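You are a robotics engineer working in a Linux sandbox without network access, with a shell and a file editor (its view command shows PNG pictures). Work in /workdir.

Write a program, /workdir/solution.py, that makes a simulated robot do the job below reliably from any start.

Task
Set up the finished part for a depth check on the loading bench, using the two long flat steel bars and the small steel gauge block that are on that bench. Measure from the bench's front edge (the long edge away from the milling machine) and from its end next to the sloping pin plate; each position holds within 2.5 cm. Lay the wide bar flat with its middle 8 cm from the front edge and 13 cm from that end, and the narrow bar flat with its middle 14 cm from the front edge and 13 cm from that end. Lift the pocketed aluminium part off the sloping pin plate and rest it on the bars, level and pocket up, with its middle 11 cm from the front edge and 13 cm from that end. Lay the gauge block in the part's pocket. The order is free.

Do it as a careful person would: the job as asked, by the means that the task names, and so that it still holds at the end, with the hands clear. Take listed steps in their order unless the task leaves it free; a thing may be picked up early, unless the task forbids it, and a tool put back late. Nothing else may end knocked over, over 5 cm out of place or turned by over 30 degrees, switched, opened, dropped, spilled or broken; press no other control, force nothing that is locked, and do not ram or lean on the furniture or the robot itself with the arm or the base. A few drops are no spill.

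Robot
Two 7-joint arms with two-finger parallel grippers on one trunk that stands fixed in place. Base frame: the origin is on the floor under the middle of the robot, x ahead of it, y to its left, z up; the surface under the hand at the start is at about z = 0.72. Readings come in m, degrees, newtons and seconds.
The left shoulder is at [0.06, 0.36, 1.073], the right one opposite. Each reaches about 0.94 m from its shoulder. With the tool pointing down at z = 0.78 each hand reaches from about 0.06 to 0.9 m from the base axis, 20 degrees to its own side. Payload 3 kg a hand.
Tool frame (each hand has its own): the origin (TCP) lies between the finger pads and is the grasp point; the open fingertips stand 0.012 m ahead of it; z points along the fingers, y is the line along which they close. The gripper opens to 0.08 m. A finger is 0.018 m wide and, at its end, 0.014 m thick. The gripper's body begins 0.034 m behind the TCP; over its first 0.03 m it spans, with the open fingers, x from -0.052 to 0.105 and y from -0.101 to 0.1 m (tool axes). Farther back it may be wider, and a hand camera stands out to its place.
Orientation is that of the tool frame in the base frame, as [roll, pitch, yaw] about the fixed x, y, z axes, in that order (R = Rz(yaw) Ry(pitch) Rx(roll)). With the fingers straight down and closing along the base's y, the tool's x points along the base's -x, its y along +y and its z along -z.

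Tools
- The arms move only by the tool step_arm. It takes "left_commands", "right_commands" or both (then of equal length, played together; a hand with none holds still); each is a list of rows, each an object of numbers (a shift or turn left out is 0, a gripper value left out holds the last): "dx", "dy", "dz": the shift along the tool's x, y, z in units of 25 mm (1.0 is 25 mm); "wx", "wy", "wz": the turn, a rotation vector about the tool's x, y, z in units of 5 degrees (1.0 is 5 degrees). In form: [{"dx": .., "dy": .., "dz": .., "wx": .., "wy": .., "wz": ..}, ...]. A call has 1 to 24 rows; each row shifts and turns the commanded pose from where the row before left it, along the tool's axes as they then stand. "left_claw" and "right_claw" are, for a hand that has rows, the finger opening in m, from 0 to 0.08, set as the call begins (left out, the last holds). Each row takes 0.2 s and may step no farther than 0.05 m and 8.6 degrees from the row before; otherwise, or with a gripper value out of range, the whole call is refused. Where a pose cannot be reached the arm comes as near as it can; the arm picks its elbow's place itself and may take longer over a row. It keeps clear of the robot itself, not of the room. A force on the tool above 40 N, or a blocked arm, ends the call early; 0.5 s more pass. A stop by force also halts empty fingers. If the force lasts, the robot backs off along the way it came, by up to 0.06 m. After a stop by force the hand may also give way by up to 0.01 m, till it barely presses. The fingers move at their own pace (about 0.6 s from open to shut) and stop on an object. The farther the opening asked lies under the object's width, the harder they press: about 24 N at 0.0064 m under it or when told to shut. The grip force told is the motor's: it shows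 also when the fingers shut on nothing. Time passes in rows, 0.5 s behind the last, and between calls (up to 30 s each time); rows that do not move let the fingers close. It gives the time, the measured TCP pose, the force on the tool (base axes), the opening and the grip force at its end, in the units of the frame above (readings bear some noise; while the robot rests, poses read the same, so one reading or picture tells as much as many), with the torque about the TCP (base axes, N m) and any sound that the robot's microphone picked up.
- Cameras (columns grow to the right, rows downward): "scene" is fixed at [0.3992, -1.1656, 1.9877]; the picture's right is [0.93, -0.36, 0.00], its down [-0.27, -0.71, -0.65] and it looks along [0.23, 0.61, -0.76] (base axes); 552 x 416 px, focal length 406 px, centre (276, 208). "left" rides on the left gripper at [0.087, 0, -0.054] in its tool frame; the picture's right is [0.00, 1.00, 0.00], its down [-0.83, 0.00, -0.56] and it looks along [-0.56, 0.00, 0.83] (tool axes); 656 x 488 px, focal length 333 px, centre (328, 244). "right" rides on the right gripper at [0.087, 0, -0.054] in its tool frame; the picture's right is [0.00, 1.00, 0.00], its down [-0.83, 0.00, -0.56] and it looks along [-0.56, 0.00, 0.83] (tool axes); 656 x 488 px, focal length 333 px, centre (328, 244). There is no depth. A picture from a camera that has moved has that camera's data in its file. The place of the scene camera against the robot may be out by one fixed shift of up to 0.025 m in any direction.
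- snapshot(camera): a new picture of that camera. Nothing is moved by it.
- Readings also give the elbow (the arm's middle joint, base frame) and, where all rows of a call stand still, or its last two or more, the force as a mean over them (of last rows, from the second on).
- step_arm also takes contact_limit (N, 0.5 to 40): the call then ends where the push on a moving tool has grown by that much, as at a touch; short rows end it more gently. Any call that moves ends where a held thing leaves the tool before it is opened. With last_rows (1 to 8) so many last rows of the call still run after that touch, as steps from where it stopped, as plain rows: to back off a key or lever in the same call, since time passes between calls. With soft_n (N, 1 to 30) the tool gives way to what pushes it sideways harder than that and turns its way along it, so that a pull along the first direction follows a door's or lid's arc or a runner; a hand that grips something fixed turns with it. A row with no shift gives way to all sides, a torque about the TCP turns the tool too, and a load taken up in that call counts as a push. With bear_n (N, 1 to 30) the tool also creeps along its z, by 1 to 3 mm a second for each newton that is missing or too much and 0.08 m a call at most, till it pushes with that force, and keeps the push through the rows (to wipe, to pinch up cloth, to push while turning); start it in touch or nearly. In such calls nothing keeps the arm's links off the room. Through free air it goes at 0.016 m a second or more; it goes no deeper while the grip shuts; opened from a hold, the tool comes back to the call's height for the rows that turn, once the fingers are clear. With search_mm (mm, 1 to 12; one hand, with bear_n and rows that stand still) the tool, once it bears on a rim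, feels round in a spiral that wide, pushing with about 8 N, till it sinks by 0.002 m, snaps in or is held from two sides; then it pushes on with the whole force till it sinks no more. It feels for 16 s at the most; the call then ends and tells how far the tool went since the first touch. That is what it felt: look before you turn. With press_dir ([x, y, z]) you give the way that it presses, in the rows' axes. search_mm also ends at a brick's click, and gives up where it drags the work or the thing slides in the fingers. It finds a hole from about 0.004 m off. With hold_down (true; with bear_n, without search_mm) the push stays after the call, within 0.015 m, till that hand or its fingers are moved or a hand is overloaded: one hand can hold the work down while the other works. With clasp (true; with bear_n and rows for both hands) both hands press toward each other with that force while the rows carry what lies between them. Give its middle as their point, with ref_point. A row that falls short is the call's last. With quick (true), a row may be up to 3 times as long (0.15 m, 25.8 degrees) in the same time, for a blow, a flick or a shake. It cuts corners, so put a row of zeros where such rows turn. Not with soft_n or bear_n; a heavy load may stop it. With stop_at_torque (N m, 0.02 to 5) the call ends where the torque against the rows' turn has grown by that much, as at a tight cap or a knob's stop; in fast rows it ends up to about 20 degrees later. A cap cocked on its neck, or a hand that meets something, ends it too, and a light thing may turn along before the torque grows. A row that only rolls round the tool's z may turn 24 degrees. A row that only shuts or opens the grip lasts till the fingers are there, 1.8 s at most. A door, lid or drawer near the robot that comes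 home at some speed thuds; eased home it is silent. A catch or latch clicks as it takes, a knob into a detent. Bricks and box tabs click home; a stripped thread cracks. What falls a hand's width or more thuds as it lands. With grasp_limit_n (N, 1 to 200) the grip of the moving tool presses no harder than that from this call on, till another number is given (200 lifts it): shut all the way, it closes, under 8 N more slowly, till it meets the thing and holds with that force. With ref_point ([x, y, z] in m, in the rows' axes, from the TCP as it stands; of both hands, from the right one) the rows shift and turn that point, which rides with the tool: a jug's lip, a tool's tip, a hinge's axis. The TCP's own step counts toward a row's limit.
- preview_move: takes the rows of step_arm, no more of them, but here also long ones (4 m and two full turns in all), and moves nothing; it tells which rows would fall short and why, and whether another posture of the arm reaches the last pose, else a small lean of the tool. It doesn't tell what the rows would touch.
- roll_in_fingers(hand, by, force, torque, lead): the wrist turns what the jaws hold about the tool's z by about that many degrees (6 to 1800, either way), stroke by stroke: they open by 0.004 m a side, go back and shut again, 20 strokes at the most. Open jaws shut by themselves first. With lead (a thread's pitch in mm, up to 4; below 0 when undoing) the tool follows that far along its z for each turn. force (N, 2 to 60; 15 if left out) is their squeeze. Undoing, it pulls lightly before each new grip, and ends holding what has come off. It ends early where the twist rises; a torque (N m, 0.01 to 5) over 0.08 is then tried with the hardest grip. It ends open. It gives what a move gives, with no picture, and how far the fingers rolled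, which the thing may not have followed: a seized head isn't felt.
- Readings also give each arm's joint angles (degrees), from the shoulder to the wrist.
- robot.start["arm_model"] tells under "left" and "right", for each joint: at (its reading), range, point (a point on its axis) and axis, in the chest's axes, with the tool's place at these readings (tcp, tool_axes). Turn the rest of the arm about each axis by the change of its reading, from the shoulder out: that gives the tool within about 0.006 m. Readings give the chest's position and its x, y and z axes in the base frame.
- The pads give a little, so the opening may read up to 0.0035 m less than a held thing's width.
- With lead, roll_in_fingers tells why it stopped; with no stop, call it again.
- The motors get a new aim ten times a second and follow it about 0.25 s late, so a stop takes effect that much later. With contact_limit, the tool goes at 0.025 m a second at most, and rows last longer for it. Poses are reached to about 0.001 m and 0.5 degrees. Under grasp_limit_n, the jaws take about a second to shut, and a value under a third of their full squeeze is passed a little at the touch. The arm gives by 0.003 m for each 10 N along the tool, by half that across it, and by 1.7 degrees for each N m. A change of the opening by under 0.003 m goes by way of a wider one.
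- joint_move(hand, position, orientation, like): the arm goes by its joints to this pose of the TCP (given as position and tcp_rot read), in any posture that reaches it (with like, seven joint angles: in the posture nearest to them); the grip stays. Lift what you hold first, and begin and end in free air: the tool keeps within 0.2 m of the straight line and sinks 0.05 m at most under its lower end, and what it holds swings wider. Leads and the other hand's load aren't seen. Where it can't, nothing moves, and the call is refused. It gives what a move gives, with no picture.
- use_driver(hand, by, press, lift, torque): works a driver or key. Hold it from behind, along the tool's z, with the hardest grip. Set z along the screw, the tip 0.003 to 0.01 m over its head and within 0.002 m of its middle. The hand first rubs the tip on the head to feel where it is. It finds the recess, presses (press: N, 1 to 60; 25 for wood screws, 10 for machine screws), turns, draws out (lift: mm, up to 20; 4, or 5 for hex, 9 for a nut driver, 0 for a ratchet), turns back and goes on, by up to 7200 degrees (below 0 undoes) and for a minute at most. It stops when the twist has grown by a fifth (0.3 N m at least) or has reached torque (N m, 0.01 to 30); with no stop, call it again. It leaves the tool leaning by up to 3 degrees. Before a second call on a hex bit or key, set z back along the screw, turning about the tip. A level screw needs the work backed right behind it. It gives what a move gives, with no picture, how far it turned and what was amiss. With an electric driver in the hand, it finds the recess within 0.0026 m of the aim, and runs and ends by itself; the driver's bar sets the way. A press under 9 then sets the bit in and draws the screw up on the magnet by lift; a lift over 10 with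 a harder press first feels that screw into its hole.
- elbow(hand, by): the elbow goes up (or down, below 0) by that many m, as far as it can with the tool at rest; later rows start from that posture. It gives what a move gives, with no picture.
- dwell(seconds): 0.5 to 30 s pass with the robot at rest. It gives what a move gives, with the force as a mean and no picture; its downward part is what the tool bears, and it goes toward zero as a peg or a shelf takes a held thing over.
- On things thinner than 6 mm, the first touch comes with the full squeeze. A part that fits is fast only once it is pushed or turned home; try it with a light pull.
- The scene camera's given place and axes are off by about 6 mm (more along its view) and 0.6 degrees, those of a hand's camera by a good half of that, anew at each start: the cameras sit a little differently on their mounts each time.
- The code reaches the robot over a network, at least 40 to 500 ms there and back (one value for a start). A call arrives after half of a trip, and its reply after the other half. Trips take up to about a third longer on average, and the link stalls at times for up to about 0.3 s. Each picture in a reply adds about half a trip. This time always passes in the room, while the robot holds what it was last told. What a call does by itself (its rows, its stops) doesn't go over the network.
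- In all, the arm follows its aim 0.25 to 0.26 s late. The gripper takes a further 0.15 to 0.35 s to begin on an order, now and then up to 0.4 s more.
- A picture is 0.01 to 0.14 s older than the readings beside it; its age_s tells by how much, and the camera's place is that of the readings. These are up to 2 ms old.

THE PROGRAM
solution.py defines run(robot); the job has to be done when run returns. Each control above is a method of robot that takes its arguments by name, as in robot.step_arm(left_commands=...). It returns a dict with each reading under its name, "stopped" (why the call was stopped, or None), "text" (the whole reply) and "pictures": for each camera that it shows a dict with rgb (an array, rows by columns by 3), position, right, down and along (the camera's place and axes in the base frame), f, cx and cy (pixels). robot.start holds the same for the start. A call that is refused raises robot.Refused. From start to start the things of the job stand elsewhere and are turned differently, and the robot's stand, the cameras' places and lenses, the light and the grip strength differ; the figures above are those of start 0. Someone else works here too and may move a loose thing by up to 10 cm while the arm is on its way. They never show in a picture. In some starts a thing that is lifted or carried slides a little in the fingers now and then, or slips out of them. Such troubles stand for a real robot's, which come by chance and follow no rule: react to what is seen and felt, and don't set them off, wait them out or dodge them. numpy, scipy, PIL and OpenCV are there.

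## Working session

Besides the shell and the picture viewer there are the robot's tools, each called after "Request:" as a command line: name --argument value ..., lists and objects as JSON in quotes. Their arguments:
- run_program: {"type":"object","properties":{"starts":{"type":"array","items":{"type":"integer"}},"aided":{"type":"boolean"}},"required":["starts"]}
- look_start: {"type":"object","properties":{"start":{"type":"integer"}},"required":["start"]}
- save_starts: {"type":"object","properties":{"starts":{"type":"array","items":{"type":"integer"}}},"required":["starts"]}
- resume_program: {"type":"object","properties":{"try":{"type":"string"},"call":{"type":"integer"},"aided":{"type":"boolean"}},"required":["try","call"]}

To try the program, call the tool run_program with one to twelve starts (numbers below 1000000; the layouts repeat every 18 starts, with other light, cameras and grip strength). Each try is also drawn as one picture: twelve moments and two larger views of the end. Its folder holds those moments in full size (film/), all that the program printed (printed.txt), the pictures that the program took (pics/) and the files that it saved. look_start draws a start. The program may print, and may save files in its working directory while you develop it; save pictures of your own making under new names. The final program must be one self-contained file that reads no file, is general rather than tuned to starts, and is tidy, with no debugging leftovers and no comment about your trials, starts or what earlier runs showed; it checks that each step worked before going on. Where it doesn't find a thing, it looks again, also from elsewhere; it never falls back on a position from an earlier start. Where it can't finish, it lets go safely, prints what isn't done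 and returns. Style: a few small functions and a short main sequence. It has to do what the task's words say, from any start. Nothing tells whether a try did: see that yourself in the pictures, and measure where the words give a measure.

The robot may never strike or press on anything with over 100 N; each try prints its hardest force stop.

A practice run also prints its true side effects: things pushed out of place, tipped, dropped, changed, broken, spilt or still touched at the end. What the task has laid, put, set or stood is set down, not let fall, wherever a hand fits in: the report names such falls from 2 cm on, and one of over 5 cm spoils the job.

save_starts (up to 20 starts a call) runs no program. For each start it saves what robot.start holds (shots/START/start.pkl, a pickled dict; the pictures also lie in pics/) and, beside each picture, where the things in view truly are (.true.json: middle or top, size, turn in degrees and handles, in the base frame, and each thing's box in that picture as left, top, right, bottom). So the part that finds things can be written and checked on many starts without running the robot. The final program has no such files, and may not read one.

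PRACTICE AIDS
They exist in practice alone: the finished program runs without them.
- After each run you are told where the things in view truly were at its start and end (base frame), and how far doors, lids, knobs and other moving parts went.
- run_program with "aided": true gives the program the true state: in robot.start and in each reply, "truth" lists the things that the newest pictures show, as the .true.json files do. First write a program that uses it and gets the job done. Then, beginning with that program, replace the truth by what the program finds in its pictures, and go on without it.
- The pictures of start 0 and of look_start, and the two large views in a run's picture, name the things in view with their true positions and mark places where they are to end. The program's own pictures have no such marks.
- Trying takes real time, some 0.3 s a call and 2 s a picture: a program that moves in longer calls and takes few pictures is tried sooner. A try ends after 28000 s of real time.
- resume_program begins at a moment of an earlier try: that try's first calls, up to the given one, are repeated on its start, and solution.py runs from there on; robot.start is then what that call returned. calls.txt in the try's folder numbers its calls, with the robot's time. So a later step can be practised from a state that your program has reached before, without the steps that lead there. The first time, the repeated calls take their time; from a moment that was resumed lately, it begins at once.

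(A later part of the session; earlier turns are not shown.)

```bash
cd /workdir/dev; cat p3_job.py
```

```text
# ---------------------------------------------------------------- finding

def find_bench(cell):
    """Finds the bench from afar, then measures its front edge and its end from close by."""
    arm = cell.arms[0]
    cell.make_room(arm)
    for pose in [arm.pose] + [frame(0.5, y, 1.25, yaw) @ DOWN for y, yaw in ((-0.1, 0), (-0.3, -30), (0.05, 30))]:
        arm.move(pose)
        cell.bench = bench_in(arm.look())
        if cell.bench is not None:
            picture = cell.view(cell.bench @ frame(0.18, -0.2), 0.42)
            score, bench = picture.fit(BENCH_OUTLINE, cell.bench, (0.006, 0.006, 0, 0, 0, 0.7)) if picture else (0, None)
            print('  bench', round(score, 2), miss('bench', bench))  #DEV
            if score > 0.2:
                cell.bench = bench
                return
    cell.bench = None
    raise Trouble("the bench was not found")


def gap(name, pose, other, other_pose):
    """The distance, seen from above, from one thing to the outline of another."""
    points = apply(inv(pose) @ other_pose, dotted(OUTLINE[other], 12))
    return (abs(points[..., :2]) - np.divide(SIZE[name][:2], 2)).max(2).min()


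def failures_near(cell, pose, radius):
    return [failure for failure in cell.failures if apart(failure, pose) < radius]


def covers(cell, name, pose):
    return name in cell.last and (abs((inv(cell.last[name]) @ pose)[:2, 3]) < np.divide(SIZE[name][:2], 2)).all()


def credit(cell, name, pose):
    """How much a sighting counts, by where it is: on the bench, at rest, near the thing's last place, not tried in vain."""
    if not cell.over_plate(pose) and not -0.02 < (inv(cell.bench) @ pose)[0, 3] < 0.62:
        return 0
    support = cell.height(cell.last[PART]) - POCKET[2] if name == BLOCK and covers(cell, PART, pose) else 0
    floating = max(0, abs(cell.height(pose) - SIZE[name][2] - support) - 0.005) * (12 if name == BLOCK else 3)
    moved = norm((pose - cell.last[name])[:2, 3]) if name in cell.last else np.inf
    on_a_bar = any(covers(cell, bar, pose) for bar in cell.sure & {WIDE, NARROW} - {name})
    doubts = min(3, len(failures_near(cell, pose, 0.05))) + on_a_bar
    return (1 - floating) * (1 + 0.4 * np.exp(-moved / 0.05)) * 0.83 ** doubts


def sightings(cell, picture, name, support, half, count):
    """Rating and pose of whatever looks like the thing, lying on the support's plane."""
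    for shape in (name, BLOCK_ON_EDGE) if name == BLOCK and name in cell.unsettled else (name,):
        for guess in picture.search(OUTLINE[shape], support @ frame(z=SIZE[shape][2]), half, count):
            score, pose = picture.fit(OUTLINE[shape], guess, SPREAD)
            if name == PART:
                tilted_score, tilted = picture.fit(OUTLINE[PART], guess, TILT_SPREAD)
                score, pose = (tilted_score, tilted) if tilted_score > score + 0.04 else (score, pose)
            looks = 0.7 if name == PART else picture.stands_out(SIZE[shape], pose, cell.bench)
            yield score * looks * credit(cell, name, pose), pose


def guesses(cell, name):
    """Where to look closely: where the thing was last, then wherever wider views show its like."""
    if name in cell.last:
        yield cell.last[name], 0
    lookouts = [(cell.bench @ frame(x, y), distance) for x, y, distance in
                ((0.22, -0.38, 0.55), (0.35, -0.3, 0.4), (0.3, -0.65, 0.42), (0.1, -0.25, 0.42))]
    if name == PART:
        lookouts = [(cell.plate @ frame(-0.1, 0.2), 0.4), lookouts[0], (cell.plate @ frame(0.05, 0.2), 0.35), lookouts[3]]
    for (target, distance), turn in zip(lookouts, (0, 0, -30, 30)):
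        TAG[0] = 'survey ' + name  #DEV
        picture = cell.view(target, distance)
        if picture:
            found = sightings(cell, picture, name, target, (0.55 * distance, 0.75 * distance), 20)
            found = sorted(found, key=lambda sighting: -sighting[0])
            print('  survey', name, [(round(r, 2), miss(name, p)) for r, p in found[:3]])  #DEV
            first = found[0][1]
            yield first, turn
            yield from [(pose, turn) for rating, pose in found if rating > 0.15 and apart(pose, first) > 0.1][:1]
    if name in cell.last:
        yield from ((cell.last[name], turn) for turn in (-50, 50))


def inspect(cell, name, guess, turn):
    """Rating, pose and picture of the best sighting in a close view of the guess."""
    ground = cell.ground(guess)
    x, y, _ = (inv(ground) @ guess)[:3, 3]
    TAG[0] = 'inspect ' + name  #DEV
    picture = cell.view(ground @ frame(x, y if cell.over_plate(guess) else min(y, -0.13), 0.01), 0.25, turn)
    if not picture:
        return 0, None, None
    found = [sighting for level in LEVELS
             for sighting in sightings(cell, picture, name, ground @ frame(x, y, level), (0.12, 0.12), 3)]
    print('  inspect', name, [(round(r, 2), miss(name, p)) for r, p in sorted(found, key=lambda s: -s[0])[:3]])  #DEV
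    rating, pose = max(found, key=lambda sighting: sighting[0])
    sunk, sight = max(0, SIZE[name][2] - cell.height(pose)), np.array(picture.shot["along"])
    return rating, frame(*sight * sunk / (sight @ ground[:3, 2])) @ pose, picture


def find(cell, name):
    """Looks until the thing shows clearly, and notes its pose; gives the close picture of it, or None."""
    best = FAINT, None, None
    for guess, turn in guesses(cell, name):
        best = max(best, inspect(cell, name, guess, turn), key=lambda sighting: sighting[0])
        if best[0] > CLEAR:
            break
    _, pose, picture = best
    if picture:
        cell.last[name] = pose
        cell.sure.add(name)
    return picture


def where(cell, name):
    return cell.last[name] if name in cell.sure or find(cell, name) else None


# ---------------------------------------------------------------- grasping

def footings(name, fallen):
    """Cost, place of the fingertips in the thing's frame, and width, for each way to hold it."""
    length, width, height = SIZE[name]
    if name == BLOCK:   # only the grip across its width tells whether it lies flat
        return ([(0, frame(z=-height, yaw=yaw), width) for yaw in (0, 180)]
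                + [(60 if fallen else 10, frame(z=-height, yaw=yaw), length) for yaw in (90, 270)])
    if name == PART:
        return [(600 * abs(x), frame(x, side * (width - WALL) / 2, -POCKET[2], yaw), WALL)
                for x, side, yaw in product((0, -0.015, 0.015), (-1, 1), (0, 180))]
    return [(300 * abs(x), frame(x, 0, -height, yaw), width) for x, yaw in product((0, -0.02, 0.02, -0.04, 0.04), (0, 180))]


def tool_at(foot, lean, roll, opening):
    """The tool's pose with its lowest fingertip corner on the foot's level."""
    lean_rad, roll_rad = np.radians([lean, roll])
    rise = 0.012 * np.cos(lean_rad) + 0.009 * abs(np.sin(lean_rad)) + (opening / 2 + 0.014) * abs(np.sin(roll_rad))
    return foot @ frame(z=rise) @ DOWN @ frame(pitch=lean, roll=roll)


def clutter(cell, picture, points):
    """How much edge the picture shows at these points, leaving out the mat's own."""
    off_mat_edge = abs(apply(inv(cell.bench), points)[..., 0] - MAT_CORNER[0]) > 0.005
    return norm(picture.sample(picture.edges[1.5], points), axis=2) * off_mat_edge


def crowding(cell, picture, foot, width):
    """The clutter, beyond the picture's grain, under the more crowded of the two fingers."""
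    offsets = np.arange(0.006, PLAY / 2 + 0.017, 0.002) + width / 2
    points = apply(foot, [list(product(np.linspace(-0.012, 0.012, 7), side * offsets, [0.004])) for side in (-1, 1)])
    return max(0, clutter(cell, picture, points).mean(1).max() - 0.07)


def best_tool(cell, arm, feet, lean, opening):
    """Cost and pose of the best hand position that the arm reaches over any of the (cost, foot) pairs."""
    options = [(cost + 2.5 * abs(roll), tool_at(foot, lean, roll, opening))
               for cost, foot in feet for roll in (0, -4, 4, -7, 7)]
    options = [(cost + abs(arm.posture(pose)[2]) / 40 + sum(8 + 8 * (failure[:3, 0] @ pose[:3, 0] > 0.9)
                                                            for failure in failures_near(cell, pose, 0.012)), pose)
               for cost, pose in options if arm.reaches(pose) and cell.admits(pose)]
    return min(options, key=lambda option: option[0], default=(np.inf, None))


def grasps(cell, picture, name, goal):
    """The ways to take the thing and to put it at the goal, the most upright and least crowded first."""
    found = []
    for cost, foot, width in footings(name, name in cell.unsettled):
        nudges = [(0, 0)] + {PART: [], BLOCK: [(0, -15), (0, 15)]}.get(name, [(-0.004, 0), (0.004, 0)])
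        picks = [(1000 * abs(y) + abs(yaw), cell.last[name] @ foot @ frame(y=y, yaw=yaw)) for y, yaw in nudges]
        picks = [(extra + 300 * crowding(cell, picture, place, width), place) for extra, place in picks]
        along_pocket = 90 - heading(foot) if name == BLOCK else 0
        puts = [(0, goal @ frame(yaw=along_pocket + yaw) @ foot) for yaw in (0, 180)]
        for arm, lean in product(cell.arms, (0, -8, 8) if name == PART else (0, -8, 8, 16, 24, 30, 36)):
            pick_cost, pick = best_tool(cell, arm, picks, lean, width + PLAY)
            for put_cost, put in (best_tool(cell, arm, [place], lean, width) for place in puts if pick is not None):
                if put is not None:
                    turn = abs(arm.posture(pick)[2] - arm.posture(put)[2])
                    total = cost + pick_cost + put_cost + abs(lean) + turn / 20 + 8 * (arm.side == "left")
                    found.append(Grasp(total, arm, pick, put, width))
    return sorted(found, key=lambda grasp: grasp.cost)


def carrying_way(cell, name, grasp, goal):
    """Waypoints from just over the thing to just over its goal, low, and over the bench's free front strip."""
    start, arm = cell.last[name], grasp.arm
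    lifted = frame(*CARRY * cell.ground(start)[:3, 2]) @ grasp.pick
    arrival = raised(grasp.put, BENCH_Z + CARRY + SIZE[name][2] - goal[2, 3])
    if cell.over_plate(start):
        hold = inv(start) @ grasp.pick
        yaws = heading(inv(cell.plate) @ start), heading(inv(cell.bench) @ grasp.put @ inv(hold))
        between = [cell.plate @ frame(x, y, CARRY + SIZE[name][2], yaw) @ hold
                   for (x, y), yaw in zip(((0.07, 0.12), (0.11, -0.13)), yaws)]
    else:
        x, y, z = (inv(cell.bench) @ lifted)[:3, 3]
        between = [arrival.copy()]
        between[0][:3, 3] = apply(cell.bench, (np.clip(x, 0.12, 0.19), min(y, -0.13), z))
    return [lifted, *map(arm.leaned_into_reach, between), arrival]


def choose_grasp(cell, picture, name, goal):
    for grasp in grasps(cell, picture, name, goal)[:30]:
        cell.make_room(grasp.arm)
        way = carrying_way(cell, name, grasp, goal)
        print('  grasp', round(grasp.cost, 1), grasp.arm.side, grasp.width, np.round((inv(cell.last[name]) @ grasp.pick)[:3, 3], 3), np.round(np.degrees(grasp.arm.posture(grasp.pick)[3])), [round(float(grasp.arm.posture(p)[k]), 3) for p in (grasp.pick, grasp.put) for k in (0, 2)])  #DEV
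        if grasp.arm.can_follow(cell.route(grasp.arm, way[0]) + [grasp.pick] + way + [grasp.put]):
            return grasp, way
    cell.failures.append(cell.last[name])
    raise Trouble(f"no hand reaches the {name} and its goal")


def topple(arm, height):
    """Tips over what stands on its edge between the fingers: one finger bears on its rim and draws it over."""
    thickness = arm.read("opening")
    inset = (arm.grip(thickness + PLAY) - thickness) / 2 + 0.002
    over = raised(arm.pose, height + 0.002)
    arm.move(over)
    arm.move(over @ frame(y=-inset))
    arm.play([{}] * 5 + [row((0, height / 14, 0))] * 12, bear_n=5)


def slide_clear(cell, arm, picture, name):
    """Slides the thing, with the shut fingertips on its top, toward the side where there is most room."""
    pose, half = cell.last[name], np.divide(SIZE[name], 2)
    area = np.mgrid[-1:1:40j, -1:1:40j, 0:1].T[0] * (half + (0.012, 0.028, 0))

    def cost(shift):
        x, y, _ = apply(inv(cell.bench) @ pose, shift)
        beside = (abs(area + shift) > half + 0.005).any(2)
        return (clutter(cell, picture, apply(pose, area + shift)) * beside).mean() + (x < 0.025 or y > -0.1)

    shift = min((frame(yaw=yaw)[:3, 0] * 0.035 for yaw in range(0, 360, 45)), key=cost)
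    print('  slide', np.round(pose[:3, :3] @ shift, 3))  #DEV
    on_top = frame(*apply(pose, shift / 4) - apply(arm.pose, (0, 0, 0.012))) @ arm.pose
    arm.move(raised(arm.pose, CARRY))
    arm.move(raised(on_top, CARRY), 0)
    arm.feel(on_top, 0.012)
    arm.move(raised(arm.pose, -0.0015))
    arm.move(frame(*pose[:3, :3] @ shift) @ arm.pose, step=0.005)
    arm.move(raised(arm.pose, CARRY))


def take(cell, picture, name, grasp, above):
    """Looks once more, feels its way down beside the thing, and makes sure of the width that it holds."""
    arm, pose = grasp.arm, cell.last[name]
    retries = len(failures_near(cell, pose, 0.06))
    cell.failures.append(grasp.pick)
    cell.travel(arm, above, grasp.width + PLAY)
    TAG[0] = 'near ' + name  #DEV
    score = arm.look().fit(OUTLINE[name], pose, SPREAD)[0]
    print('  near', round(score, 2), miss(name, pose))  #DEV
    if score < 0.25 - 0.07 * retries:
        raise Trouble(f"the {name} has moved")
    underside = cell.height(pose) - SIZE[name][2]
    short = arm.feel(grasp.pick, min(0.004 + underside, 0.014))
    print('  short', round(short, 4))  #DEV
    if short > 0.004 + 0.001 * retries:
        if retries and name != PART and not covers(cell, PART, pose):
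            slide_clear(cell, arm, picture, name)
        raise Trouble(f"something is in the fingers' way at the {name}")
    arm.move(raised(arm.pose, 0.001))
    opening = arm.grip(0)
    if name != PART and abs(opening - SIZE[name][2]) < 0.002:
        topple(arm, SIZE[name][1])
        raise Trouble(f"the {name} stood on its edge")
    if abs(opening - grasp.width) > 0.0025:
        raise Trouble(f"the fingers missed the {name}")
    arm.holding = True


def lay(cell, name, grasp, above):
    """Sets the load down by touch; the block is tried a little aside if it meets the pocket's rim."""
    arm = grasp.arm
    for aside in (0, 0.006, -0.006, 0) if name == BLOCK else (0,):
        shift = frame(*aside * cell.bench[:3, 0])
        arm.move(shift @ above)
        short = arm.feel(shift @ grasp.put, 0.012)
        print('  short', round(short, 4))  #DEV
        if arm.grip(0) < 0.006:
            raise Trouble(f"the {name} slipped out")
        if short < 0.007:
            break
    arm.holding = False
    arm.grip(grasp.width + 0.008)
    arm.move(raised(arm.pose, CARRY))
    if short < -0.007 or (short > 0.007 and name in (WIDE, NARROW)):
        raise Trouble(f"the {name} did not come to rest at its goal's height")


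def transfer(cell, name, goal):
    print('TRANSFER', name, np.round((inv(cell.bench) @ goal)[:3, 3], 3))  #DEV
    picture = find(cell, name)
    if not picture:
        raise Trouble(f"the {name} was not found")
    grasp, way = choose_grasp(cell, picture, name, goal)
    cell.sure.discard(name)
    take(cell, picture, name, grasp, way[0])
    cell.unsettled.add(name)
    try:
        for pose in way:
            grasp.arm.move(pose, step=0.025)
        lay(cell, name, grasp, way[-1])
    except Trouble:
        cell.last[name] = grasp.arm.pose @ inv(grasp.pick) @ cell.last[name]
        cell.sure.clear()
        raise
    cell.last[name] = goal
    cell.sure = {other for other in cell.sure if apart(cell.last[other], goal) > 0.1}
    cell.unsettled.discard(name)
    cell.failures.clear()


def let_go(cell):
    """Sets down whatever a hand still holds, and lifts the hand clear."""
    for arm in cell.arms:
        if arm.holding and arm.grip(0) > 0.006:
            arm.feel(raised(arm.pose, 0.012 - cell.height(arm.pose)), 0)
        arm.holding = False
        if arm.read("grasp_force") > 3:
            arm.grip(min(arm.read("opening") + 0.008, 0.08))
        if cell.bench is not None and cell.height(arm.pose) < 0.1:
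            arm.play(arm.rows(arm.pose, raised(arm.pose, 0.06), 0.02, 8))


# ---------------------------------------------------------------- the job

def goal_of(cell, name):
    height = SIZE[WIDE][2] + (SIZE[PART][2] if name in (PART, BLOCK) else 0)
    if name == BLOCK:
        x, y, _ = cell.last[PART][:3, 3]
        return frame(x, y, BENCH_Z + height - POCKET[2] + SIZE[BLOCK][2], heading(cell.last[PART]))
    return cell.bench @ frame(FROM_FRONT[name], -FROM_END, height, 90)


def in_place(cell, name):
    if where(cell, name) is None:
        return False
    error = inv(goal_of(cell, name)) @ cell.last[name]
    if name == BLOCK:
        inside = (abs(apply(error, OUTLINE[BLOCK])[..., :2]) < np.divide(POCKET[:2], 2) + 0.004).all()
        return inside and (name not in cell.unsettled or len(failures_near(cell, cell.last[name], 0.03)) > 2)
    return (name not in cell.unsettled and abs(error[:3, 3]).max() < 0.011
            and abs(wrap(heading(error), 180)) < 8 and error[2, 2] > np.cos(np.radians(4)))


def in_the_way(cell, other, name):
    """Whether another thing lies where this one, or the fingers beside it, have to go."""
    return (where(cell, other) is not None and not in_place(cell, other)
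            and gap(name, goal_of(cell, name), other, cell.last[other]) < 0.028)


def free_spot(cell, name):
    """The nearest roomy place on the front strip, off the set-up's place."""
    spots = [cell.bench @ frame(x, -y, SIZE[name][2], 90) for y in np.arange(0.36, 0.75, 0.04) for x in (0.125, 0.08, 0.17)]
    others = [(other, pose) for other, pose in cell.last.items() if other != name]
    return max(spots, key=lambda spot: min([0.05] + [gap(name, spot, *other) for other in others]))


def next_move(cell):
    """The thing to move next and its goal, or None when all is in place."""
    if in_place(cell, PART):
        return None if in_place(cell, BLOCK) else (BLOCK, goal_of(cell, BLOCK))
    if in_the_way(cell, PART, WIDE) or in_the_way(cell, PART, NARROW):
        return PART, free_spot(cell, PART)
    name = next(name for name in (WIDE, NARROW, PART) if name == PART or not in_place(cell, name))
    for other in (NARROW, BLOCK):
        if other != name and in_the_way(cell, other, name):
            return other, free_spot(cell, other)
    return name, goal_of(cell, name)


def run(robot):
    cell, left_undone = Cell(robot), "the bench was not found"
    for _ in range(24):
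        try:
            if cell.bench is None:
                find_bench(cell)
            move = next_move(cell)
            if move is None:
                left_undone = None
                break
            left_undone = f"the {move[0]} is not in its place"
            transfer(cell, *move)
        except (Trouble, robot.Refused) as trouble:
            print(f"Trouble: {trouble}")
            let_go(cell)
    try:
        cell.make_room()
    except (Trouble, robot.Refused) as trouble:
        print(f"Trouble: {trouble}")
    print(f"Not done: {left_undone}." if left_undone else "Done: the part rests on both bars, with the block in its pocket.")
```

```bash
cd /workdir/dev; cat p2_see.py; cat devlog.py; cat build.sh lg.sh ed.py; ls /workdir
```

```text
# ---------------------------------------------------------------- seeing

def rectangle(length, width, corner=0.0):
    """The straight sides of a rectangle, each as its two ends."""
    x, y = length / 2, width / 2
    return ([((corner - x, side, 0), (x - corner, side, 0)) for side in (-y, y)]
            + [((side, corner - y, 0), (side, y - corner, 0)) for side in (-x, x)])


def dotted(sides, count):
    return np.linspace(*np.transpose(sides, (1, 0, 2)), count, axis=1)


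OUTLINE = {name: rectangle(*size[:2], 0.001) for name, size in SIZE.items()}
OUTLINE[PART] = rectangle(*SIZE[PART][:2], 0.012) + rectangle(*POCKET[:2], 0.008)
MAT_OUTLINE = np.add([((0, 0, 0), (0, -0.05, 0)), ((0, 0, 0), (0, -0.5, 0)), ((0, 0, 0), (0.35, 0, 0))], MAT_CORNER)
BENCH_OUTLINE = [((0, 0, 0), (0, -0.5, 0)), ((0, 0, 0), (MAT_CORNER[0], 0, 0)), *MAT_OUTLINE]


def edges(shades):
    """Sharp edges without the soft shadows, as complex numbers: size up to 1, angle twice the edge's."""
    fine, coarse = (np.tensordot((-1, 1j), np.gradient(cv2.GaussianBlur(shades, (0, 0), blur), axis=(0, 1)), 1)
                    for blur in (0.8, 2.5))
    direction = np.exp(1j * np.angle(fine))
    sharp = np.maximum(abs(fine) - np.maximum((coarse / direction).real, 0), 0)
    field = ((direction * sharp) ** 2).sum(2)
    return field / (cv2.dilate(abs(field), np.ones((3, 3))) + GRAIN ** 2)


def soften(field, blur):
    return cv2.GaussianBlur(np.dstack([field.real, field.imag]).astype(np.float32), (0, 0), blur)


def agreement(scores, weights):
    """One score from those of an outline's sides (first axis), led by the weaker ones."""
    return np.average(np.sqrt(np.maximum(scores, 0) + 0.005), 0, weights + 1e-9) ** 2


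class Picture:
    """A picture from a hand's camera, and what can be measured in it."""

    def __init__(self, shot, tool, opening):
        self.shot, colours = shot, np.log(shot["rgb"] + np.float32(50))
        self.shades = np.dstack([colours.mean(2), 2 * (colours[..., 0] - colours[..., 2])])
        self.smooth, self.cast = cv2.GaussianBlur(self.shades, (0, 0), 1), np.median(self.shades[..., 1])
        self.unhidden = np.ones(colours.shape[:2], np.float32)
        for side in (-1, 1):
            finger = [(x, side * (opening / 2 + y), z) for x in (-0.013, 0.013) for y, z in FINGER_PROFILE]
            cv2.fillConvexPoly(self.unhidden, cv2.convexHull(self.pixels(apply(tool, finger)).astype(np.int32)), 0)
        field = self.unhidden * edges(self.shades)
        self.edges = {blur: soften(field, blur) for blur in (6, 3, 1.5, 0.7)}

    def pixels(self, points):
        rays = points - self.shot["position"]
        scale = self.shot["f"] / np.maximum(rays @ self.shot["along"], 1e-3)
        return np.stack([rays @ self.shot["right"] * scale + self.shot["cx"] - 0.5,
                         rays @ self.shot["down"] * scale + self.shot["cy"] - 0.5], -1).astype(np.float32)

    def sample(self, image, points):
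        return cv2.remap(image, self.pixels(points), None, cv2.INTER_LINEAR)

    def pixel_size(self, pose):
        return norm(pose[:3, 3] - self.shot["position"]) / self.shot["f"]

    def search(self, outline, plane, half, count, pitch=0.001):
        """The likeliest poses of an outline that lies in a plane, within half = (x, y) of its origin."""
        pitch, reach = max(pitch, 0.8 * self.pixel_size(plane)), norm(outline, axis=2).max()
        x, y = np.add(half, reach)
        grid = np.mgrid[-x:x:pitch, -y:y:pitch, 0:1].transpose(1, 2, 3, 0)[:, :, 0]
        valid = cv2.erode(self.sample(self.unhidden, apply(plane, grid)), np.ones((7, 7))) > 0.99
        shades = cv2.GaussianBlur(self.shades, (0, 0), 0.4 * pitch / self.pixel_size(plane))
        field = soften(valid * -edges(self.sample(shades, apply(plane, grid))).conj(), 1)
        rim = int(reach / pitch) + 1
        grid = grid[rim:-rim, rim:-rim]
        rows, columns = grid.shape[:2]
        best, best_yaw = np.zeros((2, rows, columns))
        for yaw in np.arange(-90, 90, np.degrees(2 * pitch / reach)):
            sides = apply(frame(yaw=yaw), dotted(outline, 8))
            spans = (sides[:, -1] - sides[:, 0]) @ (1, 1j, 0)
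            scores = []
            for side, turn in zip(np.rint(sides / pitch).astype(int) + rim, (spans / abs(spans)) ** 2):
                aligned = field @ np.float32([turn.real, turn.imag])
                scores.append(sum(aligned[i:i + rows, j:j + columns] for i, j, _ in side) / len(side))
            score = agreement(scores, np.sqrt(abs(spans)))
            best_yaw[score > best] = yaw
            best = np.maximum(best, score)
        best *= best == ndimage.maximum_filter(best, 7)
        peaks = zip(*np.unravel_index(np.argsort(-best, None)[:count], best.shape))
        return [plane @ frame(*grid[peak], best_yaw[peak]) for peak in peaks]

    def fit(self, outline, pose, spread):
        """Lays an outline on the edges. spread: how far off x, y, z (m) and the turns (degrees) may be."""
        points = dotted(outline, 12)
        spans = points[:, -1:] - points[:, :1]
        pairs = np.stack([points, points + 0.01 * spans]).reshape(-1, 3)
        seen = self.sample(self.unhidden, apply(pose, points)) > 0.99
        weights = np.sqrt(norm(spans[:, 0], axis=1)) * seen.mean(1)

        def scores(tries, blur):
            turns = Rotation.from_rotvec(tries[:, 3:], degrees=True).as_matrix()
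            here, ahead = np.split(apply(pose, pairs @ turns.transpose(0, 2, 1) + tries[:, None, :3]), 2, axis=1)
            direction = np.exp(2j * np.angle((self.pixels(ahead) - self.pixels(here)) @ (1, 1j)))
            match = (self.sample(self.edges[blur], here) @ (1, 1j) / direction).real.reshape(-1, *seen.shape)
            return agreement(((match * seen).sum(2) / np.maximum(seen.sum(1), 1)).T, weights)

        random, mean, scatter = np.random.default_rng(0), np.zeros(6), np.eye(6)
        coarsest = max(1.5, spread[0] / self.pixel_size(pose) / 2)
        for blur in np.repeat([blur for blur in self.edges if blur <= coarsest], 5):
            tries = mean + random.normal(size=(250, len(scatter))) @ scatter
            merit = scores(tries * spread, blur) - 0.0015 * ((tries * np.sign(spread)) ** 2).sum(1)
            elite = tries[np.argsort(-merit)[:30]]
            scatter, mean = (elite - mean) / np.sqrt(len(elite)), elite.mean(0)
        change = mean * spread
        score = scores(change[None], 0.7)[0] * min(1, seen.mean() / 0.4)
        return score, pose @ turned(frame(*change[:3]), np.radians(change[3:]))

    def stands_out(self, size, pose, bench):
        """High for a grey top face that differs from the ground, where that is even on all four sides."""
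        length, width, height = size
        inside = np.vstack([dotted(rectangle(k * length, k * width), 12) for k in (0.3, 0.6, 0.85)])

        def like_ground(margin):
            around = dotted(rectangle(length + 2 * margin, width + 2 * margin, margin), 12) - (0, 0, height)
            points = apply(pose, np.vstack([inside, around]))
            shades = self.sample(self.smooth, points)
            zones = np.digitize(apply(inv(bench), points)[..., 0], (0, MAT_CORNER[0]))
            for zone in np.unique(zones[-4:]):
                shades[zones == zone] -= np.median(shades[-4:][zones[-4:] == zone], 0)
            return (1 / (1 + (shades ** 2).sum(2) / 0.07 ** 2)).mean(1)

        near, far = like_ground(0.009), like_ground(0.017)
        hue = np.median(self.sample(self.smooth, apply(pose, inside))[..., 1]) - self.cast
        return (0.25 + (1 - far[:-4].mean()) * np.sqrt(np.maximum(near, far)[-4:].prod())) / (1 + (hue / 0.4) ** 4)


def bench_in(picture):
    """The bench's frame, told by its two edges and by the dark mat's corner, or None."""
    def rated(guess):
        score, pose = picture.fit(BENCH_OUTLINE, guess, (0.006, 0.006, 0, 0, 0, 1))
        on_mat, beside = (picture.sample(picture.shades[..., 0], apply(pose, dotted(MAT_OUTLINE, 20) + shift))
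                          for shift in ((0.01, -0.01, 0), (-0.005, 0.005, 0)))
        return score + np.median(beside - on_mat, axis=1).min(), pose

    corners = picture.search(MAT_OUTLINE - MAT_CORNER, frame(0.7, 0, BENCH_Z), (0.5, 0.6), 12, 0.004)
    score, pose = max((rated(corner @ inv(frame(*MAT_CORNER))) for corner in corners), key=lambda r: r[0])
    print('   bench', round(score, 2))  #DEV
    return pose if score > 0.63 else None


import pickle
import builtins
import time
def print(*a):
    with open('log.txt', 'a') as f: builtins.print(*[str(x).replace('np.float64', '').replace('np.float32', '') for x in a], file=f)
    if str(a[0]).startswith(('Trouble', 'Not done')): builtins.print(str(a[0]).replace('Trouble: ', '')[:70], '...', str(a[0])[-22:] if len(str(a[0])) > 80 else '')
TAG = ['']
COUNT = [0]
TRUTH = {}
def tt(things):
    T = {}
    for t in things or []:
        n = t['name']
        if n == 'steel parallel': n = 'wide bar' if t['size'][1] > 0.02 else 'narrow bar'
        T[{'loading bench top': 'bench', 'milled part': 'part'}.get(n, n)] = t
    return T
def miss(name, pose):
    if pose is None: return None
    if name not in TRUTH: return '@%.3f %.3f %.3f y%.0f t%.0f' % (*pose[:3, 3], heading(pose), np.degrees(np.arccos(min(1, pose[2, 2]))))
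    t = TRUTH[name]
    if name == 'bench':
        b = frame(*t['top'], t['yaw'] + 90) @ frame(-0.35, 0.6); e = inv(b @ frame(0.11, -0.13)) @ pose @ frame(0.11, -0.13)
        return 'e%.0f %.0f y%.1f' % (*e[:2, 3] * 1000, heading(e))
    e = (pose @ frame(z=-SIZE[name][2] / 2))[:3, 3] - t['centre']
    return 'e%.0f %.0f %.0f y%.0f t%.0f/%.0f' % (*e * 1000, wrap(heading(pose) - t['yaw'] - (90 if name == BLOCK else 0), 180), np.degrees(np.arccos(min(1, pose[2, 2]))), t['tilt'])
def log(arm):
    r = arm.reply
    extra = [l for l in r['text'].split('\n') if not l.startswith(('left', 'right', 'chest', 'time_s', 'stopped'))]
    print('     ', r['time_s'], arm.side[0], arm.read('position'), 'F', arm.read('contact_force'), 'o', arm.read('opening'), arm.read('grasp_force'),
          [round(j) for j in arm.read('joint angles')], (r['stopped'] or '')[-60:], extra or '')
def keep(arm, shot):
    COUNT[0] += 1
    picture = dict(shot['pictures'][arm.side], tool=arm.pose, opening=arm.read('opening'))
    TRUTH.update(tt(shot.get('truth')))
    d = {k: v for k, v in picture.items() if k != 'rgb'}
    d['png'] = cv2.imencode('.png', picture['rgb'])[1]
    pickle.dump({'pic': d, 'truth': shot.get('truth'), 'tag': TAG[0], 'side': arm.side}, open('k%03d.pkl' % COUNT[0], 'wb'))
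    print('    picture', COUNT[0], TAG[0], 'cpu', round(time.process_time()))


#!/bin/bash
cd /workdir/dev
if [ "$1" = final ]; then cat p0_head.py p2_see.py p1_arm.py p3_job.py | grep -v '#DEV' > ../solution.py
else cat p0_head.py devlog.py p2_see.py p1_arm.py p3_job.py > ../solution.py; fi
python3 -c "import ast;ast.parse(open('../solution.py').read())" && wc -l ../solution.py
#!/bin/bash
# lg.sh run : summary log ; A=1 all lines
if [ -n "$A" ]; then grep -v picture runs/$1/log.txt; else grep -v '^     \|picture\|  view' runs/$1/log.txt; fi | sed "s/[']//g" | cut -c1-${W:-150}
def sub(s,old,new):
    assert s.count(old)==1,(s.count(old),old)
    return s.replace(old,new)
def between(s,a,b,new):
    i=s.index(a); j=s.index(b,i); return s[:i]+new+s[j:]
dev
pics
runs
shots
solution.py
start0
v
```

```bash
cd /workdir; ls runs | tail -30; A=1 W=230 dev/lg.sh 015_start48 | head -150
```

```text
009_start48
009_start49
010_start48
011_start48
012_start48
013_start48
014_start17
014_start21
014_start25
014_start33
014_start38
014_start40
014_start48
014_start49
014_start50
014_start51
014_start52
014_start53
015_start48
015_start54
015_start55
015_start56
015_start57
015_start58
015_start59
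015_start60
015_start61
015_start62
015_start63
015_start64
      3.7 l [0.34, 0.6602, 1.2793] F [-1.3, 0.0, -0.3] o 0.08 0.0 [-16, -28, -23, 113, -10, 92, -7]  
      4.7 r [0.5147, -0.2624, 1.2443] F [-0.1, 0.7, 0.2] o 0.0802 0.0 [6, -17, 5, 111, 2, 86, 11]  
   bench 0.87
  view right 15 0 [ 0.18 -0.2   0.  ]
      9.5 r [0.6531, -0.026, 1.056] F [-0.8, -0.1, 0.1] o 0.0802 0.0 [18, 32, 14, 74, -2, 84, 31]  
  bench 0.54 e-3 -4 y-0.3
      15.7 r [0.3432, -0.6574, 1.278] F [0.3, -0.1, 0.5] o 0.0802 0.2 [-15, -28, -23, 113, -11, 93, -6]  
      16.8 r [0.3418, -0.6605, 1.2795] F [0.0, -0.3, 0.1] o 0.0802 0.1 [-15, -28, -23, 113, -11, 93, -6]  
  view left 15 0 [-0.097  0.2    0.226]
      19.9 l [0.3813, 0.3785, 1.2615] F [-0.1, -0.4, 0.0] o 0.08 0.1 [-2, -33, -1, 121, -1, 104, -3]  
  survey part [((0.3), e3 -6 -2 y-0 t14/14), ((0.19), e-19 -6 -9 y-0 t14/14), ((0.16), e3 -25 -4 y-0 t14/14)]
      25.8 l [0.3403, 0.661, 1.2815] F [-0.2, 0.1, 0.3] o 0.08 0.0 [-17, -28, -22, 113, -10, 93, -7]  
  view right 39 0 [-0.14   0.19   0.225]
      31.9 r [0.3158, 0.1274, 1.1669] F [0.5, -0.3, 0.6] o 0.0802 0.1 [-13, -20, 70, 113, 12, 68, 60]  
      35.0 r [0.3112, 0.3693, 1.1315] F [0.2, 0.0, 0.8] o 0.0802 0.1 [-82, -54, 124, 46, 31, 87, 62]  
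      36.0 r [0.3094, 0.3683, 1.1083] F [-0.1, 0.7, 0.3] o 0.0802 0.1 [-82, -55, 124, 46, 32, 88, 61]  
  inspect part [((0.39), e-3 -0 -2 y-0 t14/14), ((0.39), e-3 -0 -3 y-0 t14/14), ((0.39), e-3 -0 -2 y-0 t14/14)]
  view right 15 0 [ 0.22 -0.38  0.  ]
      39.9 r [0.3093, 0.3689, 1.13] F [0.7, -0.3, -0.3] o 0.0802 0.0 [-82, -54, 123, 46, 32, 88, 62]  
      45.4 r [0.6596, -0.2031, 1.1801] F [-0.4, -0.9, -0.5] o 0.0802 0.0 [-122, -33, 115, 73, 29, 102, -2]  
  survey wide bar [((0.35), e-6 -3 -2 y0 t0/0), ((0.35), e-6 -4 -2 y0 t0/0), ((0.24), e-6 5 -2 y0 t0/0)]
  view right 15 0 [ 0.13  -0.432  0.01 ]
      50.2 r [0.644, -0.2556, 0.9006] F [0.7, 0.5, -0.1] o 0.0802 0.1 [-121, -42, 122, 105, 39, 68, -15]  
  inspect wide bar [((0.4), e-4 -1 -2 y-0 t0/0), ((0.39), e-4 -1 -2 y-0 t0/0), ((0.35), e-7 -3 6 y-1 t0/0)]
  view right 15 0 [ 0.22 -0.38  0.  ]
      54.9 r [0.6571, -0.2015, 1.1813] F [0.3, -0.1, 1.0] o 0.0802 0.0 [-121, -33, 114, 73, 30, 103, -2]  
  survey narrow bar [((0.49), e-6 -2 -1 y-0 t0/0), ((0.48), e-6 -2 -0 y-0 t0/0), ((0.22), e-6 -29 -0 y-0 t0/0)]
  view right 15 0 [ 0.043 -0.507  0.01 ]
      60.2 r [0.5598, -0.3309, 0.9039] F [-0.1, -0.1, -0.3] o 0.0802 0.1 [-113, -28, 114, 127, 31, 57, -19]  
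  inspect narrow bar [((0.41), e-3 -1 -2 y-0 t0/0), ((0.41), e-6 -3 5 y-0 t0/0), ((0.34), e-7 -1 11 y-0 t0/0)]
  view right 15 0 [ 0.22 -0.38  0.  ]
      65.1 r [0.6565, -0.2033, 1.1808] F [-0.5, -0.4, -0.1] o 0.0802 0.0 [-121, -33, 114, 74, 29, 102, -2]  
  survey gauge block [((0.24), e-7 -3 1 y5 t0/0), ((0.15), e-165 -158 1 y20 t0/0), ((0.12), e-164 -43 -1 y20 t0/0)]
  view right 15 0 [ 0.198 -0.408  0.01 ]
      69.4 r [0.7151, -0.2298, 0.9025] F [0.4, 0.5, -0.4] o 0.0802 0.1 [-131, -52, 127, 85, 41, 76, -11]  
  inspect gauge block [((0.31), e-5 -0 6 y-1 t0/0), ((0.28), e-7 -0 12 y-3 t0/0), ((0.26), e-10 -0 19 y0 t0/0)]
TRANSFER wide bar [ 0.08 -0.13  0.01]
  view right 15 0 [ 0.131 -0.429  0.01 ]
      72.3 r [0.6475, -0.2524, 0.9002] F [0.2, -0.3, 0.3] o 0.0802 0.1 [-120, -43, 122, 105, 40, 68, -15]  
  inspect wide bar [((0.59), e-4 -1 -2 y-0 t0/0), ((0.49), e-5 -3 4 y-0 t0/0), ((0.47), e-5 1 3 y-0 t0/0)]
  grasp 3.0 right 0.028 [0.    0.    0.002] [ 0. -0.  0.] [0.516, 34.165, 0.593, 6.974]
      79.1 r [0.6355, -0.2544, 0.8514] F [-0.1, 0.4, 0.6] o 0.0441 0.0 [-129, -33, 139, 118, 33, 41, -101]  
      80.5 r [0.6361, -0.2531, 0.7759] F [0.2, 0.0, 0.5] o 0.0441 0.0 [-132, -43, 144, 115, 44, 36, -108]  
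  near 0.24 e-2 -68 0 y-0 t0/0
Trouble: the wide bar has moved
      83.0 r [0.6374, -0.2525, 0.8367] F [0.4, 0.4, -0.7] o 0.0441 0.0 [-127, -37, 137, 117, 39, 41, -105]  
  view right 15 0 [ 0.132 -0.429  0.01 ]
      84.9 r [0.6368, -0.2532, 0.85] F [0.2, -0.5, -0.3] o 0.0801 0.0 [-126, -35, 135, 117, 37, 42, -104]  
      89.7 r [0.6466, -0.2528, 0.9022] F [-0.1, -0.3, 0.2] o 0.0801 0.1 [-118, -45, 119, 105, 43, 70, -16]  
  inspect wide bar [((0.5), e-4 -1 -0 y-0 t0/0), ((0.48), e-5 -4 4 y-0 t0/0), ((0.48), e-3 -0 -3 y-1 t0/0)]
TRANSFER wide bar [ 0.08 -0.13  0.01]
  view right 15 0 [ 0.129 -0.363  0.01 ]
      93.4 r [0.6439, -0.1874, 0.9019] F [0.4, -0.2, 0.0] o 0.0801 0.2 [-115, -46, 121, 101, 43, 71, -10]  
  inspect wide bar [((0.53), e-3 -1 -2 y-0 t0/0), ((0.5), e-5 -3 5 y0 t0/0), ((0.42), e-9 -7 16 y-0 t0/0)]
  grasp 3.5 right 0.028 [ 0.    -0.     0.002] [ 0. -0.  0.] [0.529, 27.758, 0.593, 6.974]
      100.4 r [0.6353, -0.1837, 0.8491] F [-0.6, 0.4, -0.5] o 0.044 0.0 [-121, -37, 137, 114, 37, 44, -96]  
      101.8 r [0.6332, -0.1863, 0.7769] F [0.5, -0.2, 0.4] o 0.044 0.1 [-126, -45, 143, 112, 44, 37, -101]  
  near 0.45 e-4 -1 0 y-0 t0/0
      106.8 r [0.6344, -0.1867, 0.7326] F [0.1, -0.6, 0.9] o 0.044 0.0 [-127, -51, 145, 109, 50, 36, -104] ose now lies on the rows line, as far along as the tool got 
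  short 0.0006
      107.8 r [0.6344, -0.1866, 0.7337] F [0.5, -0.5, -0.3] o 0.044 0.0 [-127, -51, 145, 109, 50, 36, -104]  
      110.2 r [0.6344, -0.1867, 0.7339] F [-0.1, 0.5, -0.4] o 0.028 30.4 [-127, -51, 145, 109, 50, 36, -105]  
      111.8 r [0.6336, -0.1851, 0.7761] F [-1.3, 0.1, -3.0] o 0.028 30.6 [-124, -46, 140, 112, 47, 40, -102]  
      112.8 r [0.6339, -0.1864, 0.7772] F [0.3, -0.1, -3.2] o 0.028 31.2 [-124, -46, 140, 112, 47, 40, -103]  
      117.0 r [0.5883, 0.0467, 0.7761] F [0.3, 1.0, -0.4] o 0.0 23.4 [-110, -54, 143, 96, 43, 46, -76] ng left the tool; the commanded pose is now the measured one 
Trouble: the right arm stopped: stopped in row 15 (right hand): the held thing left the tool; the commanded pose is now the measured one
      119.0 r [0.5883, 0.0467, 0.7761] F [0.7, 0.0, -0.3] o 0.0 23.5 [-110, -54, 143, 96, 43, 46, -76]  
      121.5 r [0.5883, 0.0467, 0.7761] F [-0.5, 0.2, -0.5] o 0.0082 0.0 [-110, -54, 143, 96, 43, 46, -76]  
      123.3 r [0.5875, 0.0465, 0.8361] F [-0.8, 0.3, -0.5] o 0.0082 0.0 [-106, -48, 138, 98, 40, 50, -75]  
  view right 39 0 [-0.147  0.195  0.224]
      126.5 r [0.5866, 0.0479, 1.1287] F [-0.5, 0.4, -0.4] o 0.0799 0.1 [-101, -30, 125, 82, 24, 81, -65]  
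      131.4 r [0.3042, 0.3727, 1.1307] F [1.1, 0.4, -0.2] o 0.0799 0.1 [-82, -56, 120, 44, 36, 89, 61]  
      132.5 r [0.3013, 0.3752, 1.1047] F [-0.2, 1.0, 0.1] o 0.0799 0.1 [-82, -58, 120, 44, 36, 89, 62]  
  inspect part [((0.51), e-3 -1 -3 y-0 t13/14), ((0.51), e-3 -1 -3 y0 t14/14), ((0.5), e-4 -0 -2 y-0 t14/14)]
  view right 15 0 [ 0.082 -0.13   0.01 ]
      136.6 r [0.3006, 0.3738, 1.1294] F [0.1, -0.4, -0.1] o 0.0799 0.0 [-81, -56, 119, 43, 36, 89, 62]  
      140.4 r [0.5989, 0.0471, 1.1313] F [-0.2, 0.0, 0.1] o 0.0799 0.1 [-110, -43, 120, 64, 40, 102, 19]  
      142.9 r [0.5986, 0.0469, 0.9008] F [0.0, -0.9, 0.3] o 0.0799 0.0 [-106, -53, 127, 84, 47, 77, 12]  
  inspect wide bar [((0.56), e-4 -1 -2 y-0 t0/0), ((0.51), e-6 2 5 y-0 t0/0), ((0.44), e-10 8 17 y-0 t0/0)]
  view right 15 0 [ 0.044 -0.506  0.01 ]
      148.2 r [0.5584, -0.3284, 0.902] F [-0.3, 0.1, 0.2] o 0.0799 0.1 [-108, -35, 108, 126, 39, 61, -24]  
  inspect narrow bar [((0.56), e-4 -1 -2 y-0 t0/0), ((0.54), e-5 -3 4 y-0 t0/0), ((0.44), e-5 1 4 y-0 t0/0)]
  view right 15 0 [ 0.2   -0.406  0.01 ]
      152.2 r [0.7156, -0.2289, 0.9014] F [0.3, 0.8, -0.5] o 0.0799 0.1 [-129, -54, 124, 84, 44, 78, -12]  
  inspect gauge block [((0.43), e-5 0 7 y-1 t0/0), ((0.4), e-7 0 13 y-2 t0/0), ((0.38), e-10 0 20 y-1 t0/0)]
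TRANSFER wide bar [ 0.08 -0.13  0.01]
  view right 15 0 [ 0.085 -0.166  0.01 ]
      156.2 r [0.602, 0.0083, 0.9031] F [-0.5, -0.5, 0.3] o 0.0799 0.0 [-106, -50, 126, 90, 46, 74, 8]  
  inspect wide bar [((0.67), e-4 -1 -1 y-0 t0/0), ((0.65), e-4 -1 -0 y-0 t0/0), ((0.59), e-5 1 6 y0 t0/0)]
  grasp 0.6 right 0.028 [0.    0.    0.002] [ 0. -0.  0.] [0.576, 9.795, 0.593, 6.974]
      162.8 r [0.5923, 0.0112, 0.8493] F [-0.3, 0.1, -0.6] o 0.0439 0.0 [-108, -43, 139, 102, 37, 49, -77]  
      164.3 r [0.5925, 0.0099, 0.7775] F [0.6, 0.6, 0.6] o 0.0439 0.0 [-112, -50, 144, 101, 41, 43, -80]  
  near 0.47 e-4 -1 0 y-0 t0/0
      169.2 r [0.5935, 0.0105, 0.7322] F [-0.9, -0.2, 0.4] o 0.0439 0.0 [-112, -57, 144, 97, 48, 42, -82] ose now lies on the rows line, as far along as the tool got 
  short 0.0002
      170.2 r [0.5937, 0.0106, 0.733] F [-0.9, -0.9, 0.0] o 0.0439 0.0 [-112, -57, 144, 98, 47, 42, -82]  
      172.7 r [0.5929, 0.0105, 0.7336] F [-1.1, -0.1, -0.4] o 0.0277 30.6 [-112, -57, 144, 98, 48, 42, -82]  
      175.1 r [0.5921, 0.0098, 0.7778] F [-0.6, 0.4, 0.4] o 0.0001 22.7 [-109, -52, 141, 100, 45, 44, -81] ng left the tool; the commanded pose is now the measured one 
Trouble: the right arm stopped: stopped in row 3 (right hand): the held thing left the tool; the commanded pose is now the measured one
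      177.1 r [0.592, 0.0098, 0.7778] F [0.9, -0.4, 0.5] o 0.0001 22.4 [-109, -52, 141, 100, 45, 44, -81]  
      179.6 r [0.592, 0.0098, 0.7778] F [-1.0, 0.3, 0.2] o 0.0078 0.1 [-109, -52, 141, 100, 45, 44, -81]  
      181.4 r [0.5917, 0.0099, 0.8385] F [-0.4, -0.9, 0.4] o 0.0078 0.0 [-106, -46, 136, 102, 42, 49, -80]  
  view right 39 0 [-0.148  0.194  0.223]
      184.6 r [0.592, 0.0096, 1.1318] F [0.5, -0.1, 1.1] o 0.0801 0.1 [-97, -27, 120, 87, 24, 79, -69]  
      189.4 r [0.3, 0.3743, 1.1271] F [0.2, -0.3, -0.4] o 0.0801 0.0 [-80, -57, 116, 44, 39, 89, 60]  
      190.6 r [0.3003, 0.3731, 1.1042] F [0.2, -0.1, 0.0] o 0.0801 0.0 [-80, -58, 117, 46, 39, 89, 61]  
  inspect part [((0.5), e-3 -0 -2 y-0 t14/14), ((0.5), e-4 -0 -2 y-0 t14/14), ((0.5), e-3 -0 -2 y-1 t14/14)]
  view right 15 0 [ 0.086 -0.167  0.01 ]
      194.5 r [0.2996, 0.3725, 1.1307] F [0.8, 1.0, 0.5] o 0.0801 0.1 [-80, -57, 116, 45, 39, 89, 61]  
      198.6 r [0.604, 0.0112, 1.1313] F [0.4, -0.6, 0.8] o 0.0801 0.1 [-107, -41, 116, 70, 39, 100, 15]  
      201.0 r [0.6031, 0.0097, 0.902] F [-0.5, 0.0, 0.4] o 0.0801 0.0 [-104, -52, 123, 90, 48, 76, 7]  
  inspect wide bar [((0.49), e-3 -2 -1 y0 t0/0), ((0.42), e-5 0 6 y0 t0/0), ((0.42), e-5 -3 5 y0 t0/0)]
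  view right 15 0 [ 0.044 -0.506  0.01 ]
      206.1 r [0.5584, -0.328, 0.9019] F [0.0, -0.5, -0.7] o 0.0801 0.1 [-107, -37, 107, 126, 41, 62, -25]  
  inspect narrow bar [((0.59), e-4 -1 -3 y-0 t0/0), ((0.57), e-4 -1 -2 y-0 t0/0), ((0.54), e-5 -3 5 y-0 t0/0)]
  view right 15 0 [ 0.2   -0.406  0.01 ]
      210.1 r [0.7154, -0.2292, 0.9003] F [-1.0, 1.3, -0.3] o 0.0801 0.1 [-129, -55, 123, 84, 46, 78, -12]  
  inspect gauge block [((0.42), e-5 -1 4 y-1 t0/0), ((0.37), e-8 1 16 y-1 t0/0), ((0.36), e-10 0 20 y-1 t0/0)]
TRANSFER wide bar [ 0.08 -0.13  0.01]
  view right 15 0 [ 0.081 -0.166  0.01 ]
      214.1 r [0.5982, 0.0098, 0.9026] F [-0.9, 0.1, -0.4] o 0.0801 0.1 [-105, -50, 125, 91, 47, 74, 8]  
  inspect wide bar [((0.48), e-4 -1 -0 y0 t0/0), ((0.48), e-4 -1 -0 y0 t0/0), ((0.4), e-8 -6 15 y0 t0/0)]
  grasp 6.6 right 0.028 [-0.02  -0.     0.002] [0. 0. 0.] [0.584, 9.511, 0.605, 5.642]
      221.1 r [0.5875, 0.0313, 0.8511] F [-0.5, -0.2, 0.1] o 0.044 0.0 [-107, -44, 138, 100, 38, 50, -77]  
      222.6 r [0.5877, 0.0306, 0.7759] F [0.6, 0.4, 0.1] o 0.044 0.0 [-110, -52, 143, 98, 43, 44, -80]  
  near 0.49 e-4 -1 0 y0 t0/0
      227.4 r [0.5867, 0.0312, 0.7325] F [-0.5, -0.1, 0.2] o 0.044 0.1 [-112, -57, 145, 96, 46, 42, -81] ose now lies on the rows line, as far along as the tool got 
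  short 0.0005
      228.5 r [0.5861, 0.0309, 0.7334] F [0.3, 0.5, 1.0] o 0.044 0.1 [-112, -57, 145, 96, 46, 42, -81]  
      230.9 r [0.5861, 0.0309, 0.7336] F [1.0, -0.2, 0.1] o 0.0279 31.2 [-112, -57, 145, 96, 46, 42, -81]  
      232.3 r [0.5877, 0.03, 0.7773] F [1.2, 0.3, -3.2] o 0.0279 30.8 [-109, -52, 142, 98, 44, 45, -80]  
      233.8 r [0.6263, 0.0309, 0.7768] F [-0.4, -0.4, -3.1] o 0.0279 31.3 [-114, -57, 142, 90, 44, 49, -79]  
      235.6 r [0.5857, 0.0669, 0.7774] F [0.1, 0.5, -3.3] o 0.0279 30.8 [-108, -56, 142, 93, 44, 48, -75]  
      236.7 r [0.5873, 0.0661, 0.7774] F [0.1, -0.3, -3.0] o 0.0279 30.6 [-108, -56, 142, 92, 44, 48, -75]  
      240.7 r [0.5881, 0.0657, 0.7339] F [0.0, -0.2, -1.4] o 0.0279 31.1 [-111, -60, 145, 90, 45, 45, -75] ose now lies on the rows line, as far along as the tool got 
  short 0.0019
      242.8 r [0.5881, 0.0659, 0.734] F [-0.4, 0.5, -2.4] o 0.0279 31.4 [-111, -60, 145, 90, 45, 45, -75]  
      245.0 r [0.5881, 0.0659, 0.7339] F [-0.2, 0.1, -1.1] o 0.0356 0.1 [-111, -60, 145, 90, 45, 45, -75]  
      246.3 r [0.5879, 0.0664, 0.7786] F [-0.4, 0.3, -0.1] o 0.0356 0.0 [-109, -56, 142, 92, 44, 48, -75]  
  view right 15 0 [ 0.08 -0.13  0.01]
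      248.6 r [0.5868, 0.0652, 0.8492] F [0.1, -0.6, -0.3] o 0.0802 0.1 [-105, -49, 137, 95, 40, 53, -73]  
      253.2 r [0.5981, 0.0482, 0.9023] F [1.0, 0.4, -0.2] o 0.0802 0.0 [-105, -54, 125, 84, 48, 77, 12]  
  inspect wide bar [((0.47), e-6 1 5 y-0 t0/0), ((0.45), e-4 -1 -1 y-1 t0/0), ((0.42), e-9 5 15 y-1 t0/0)]
TRANSFER narrow bar [ 0.14 -0.13  0.01]
  view right 15 0 [ 0.044 -0.506  0.01 ]
      258.7 r [0.5584, -0.3286, 0.9014] F [-0.2, -0.1, 0.2] o 0.0802 0.1 [-107, -36, 108, 126, 40, 62, -25]  
  inspect narrow bar [((0.55), e-4 -1 -2 y-0 t0/0), ((0.54), e-5 -3 4 y-0 t0/0), ((0.54), e-5 -3 4 y-0 t0/0)]
  grasp 2.9 right 0.014 [0.    0.    0.002] [ 0. -0.  0.] [0.423, 41.215, 0.64, 9.943]
      265.6 r [0.5485, -0.3292, 0.8498] F [0.0, -0.8, -0.4] o 0.0302 0.0 [-120, -23, 128, 138, 35, 32, -111]  
      267.1 r [0.5472, -0.3297, 0.7754] F [-0.1, -0.2, 1.0] o 0.0302 0.0 [-131, -34, 141, 134, 50, 27, -121]  
```

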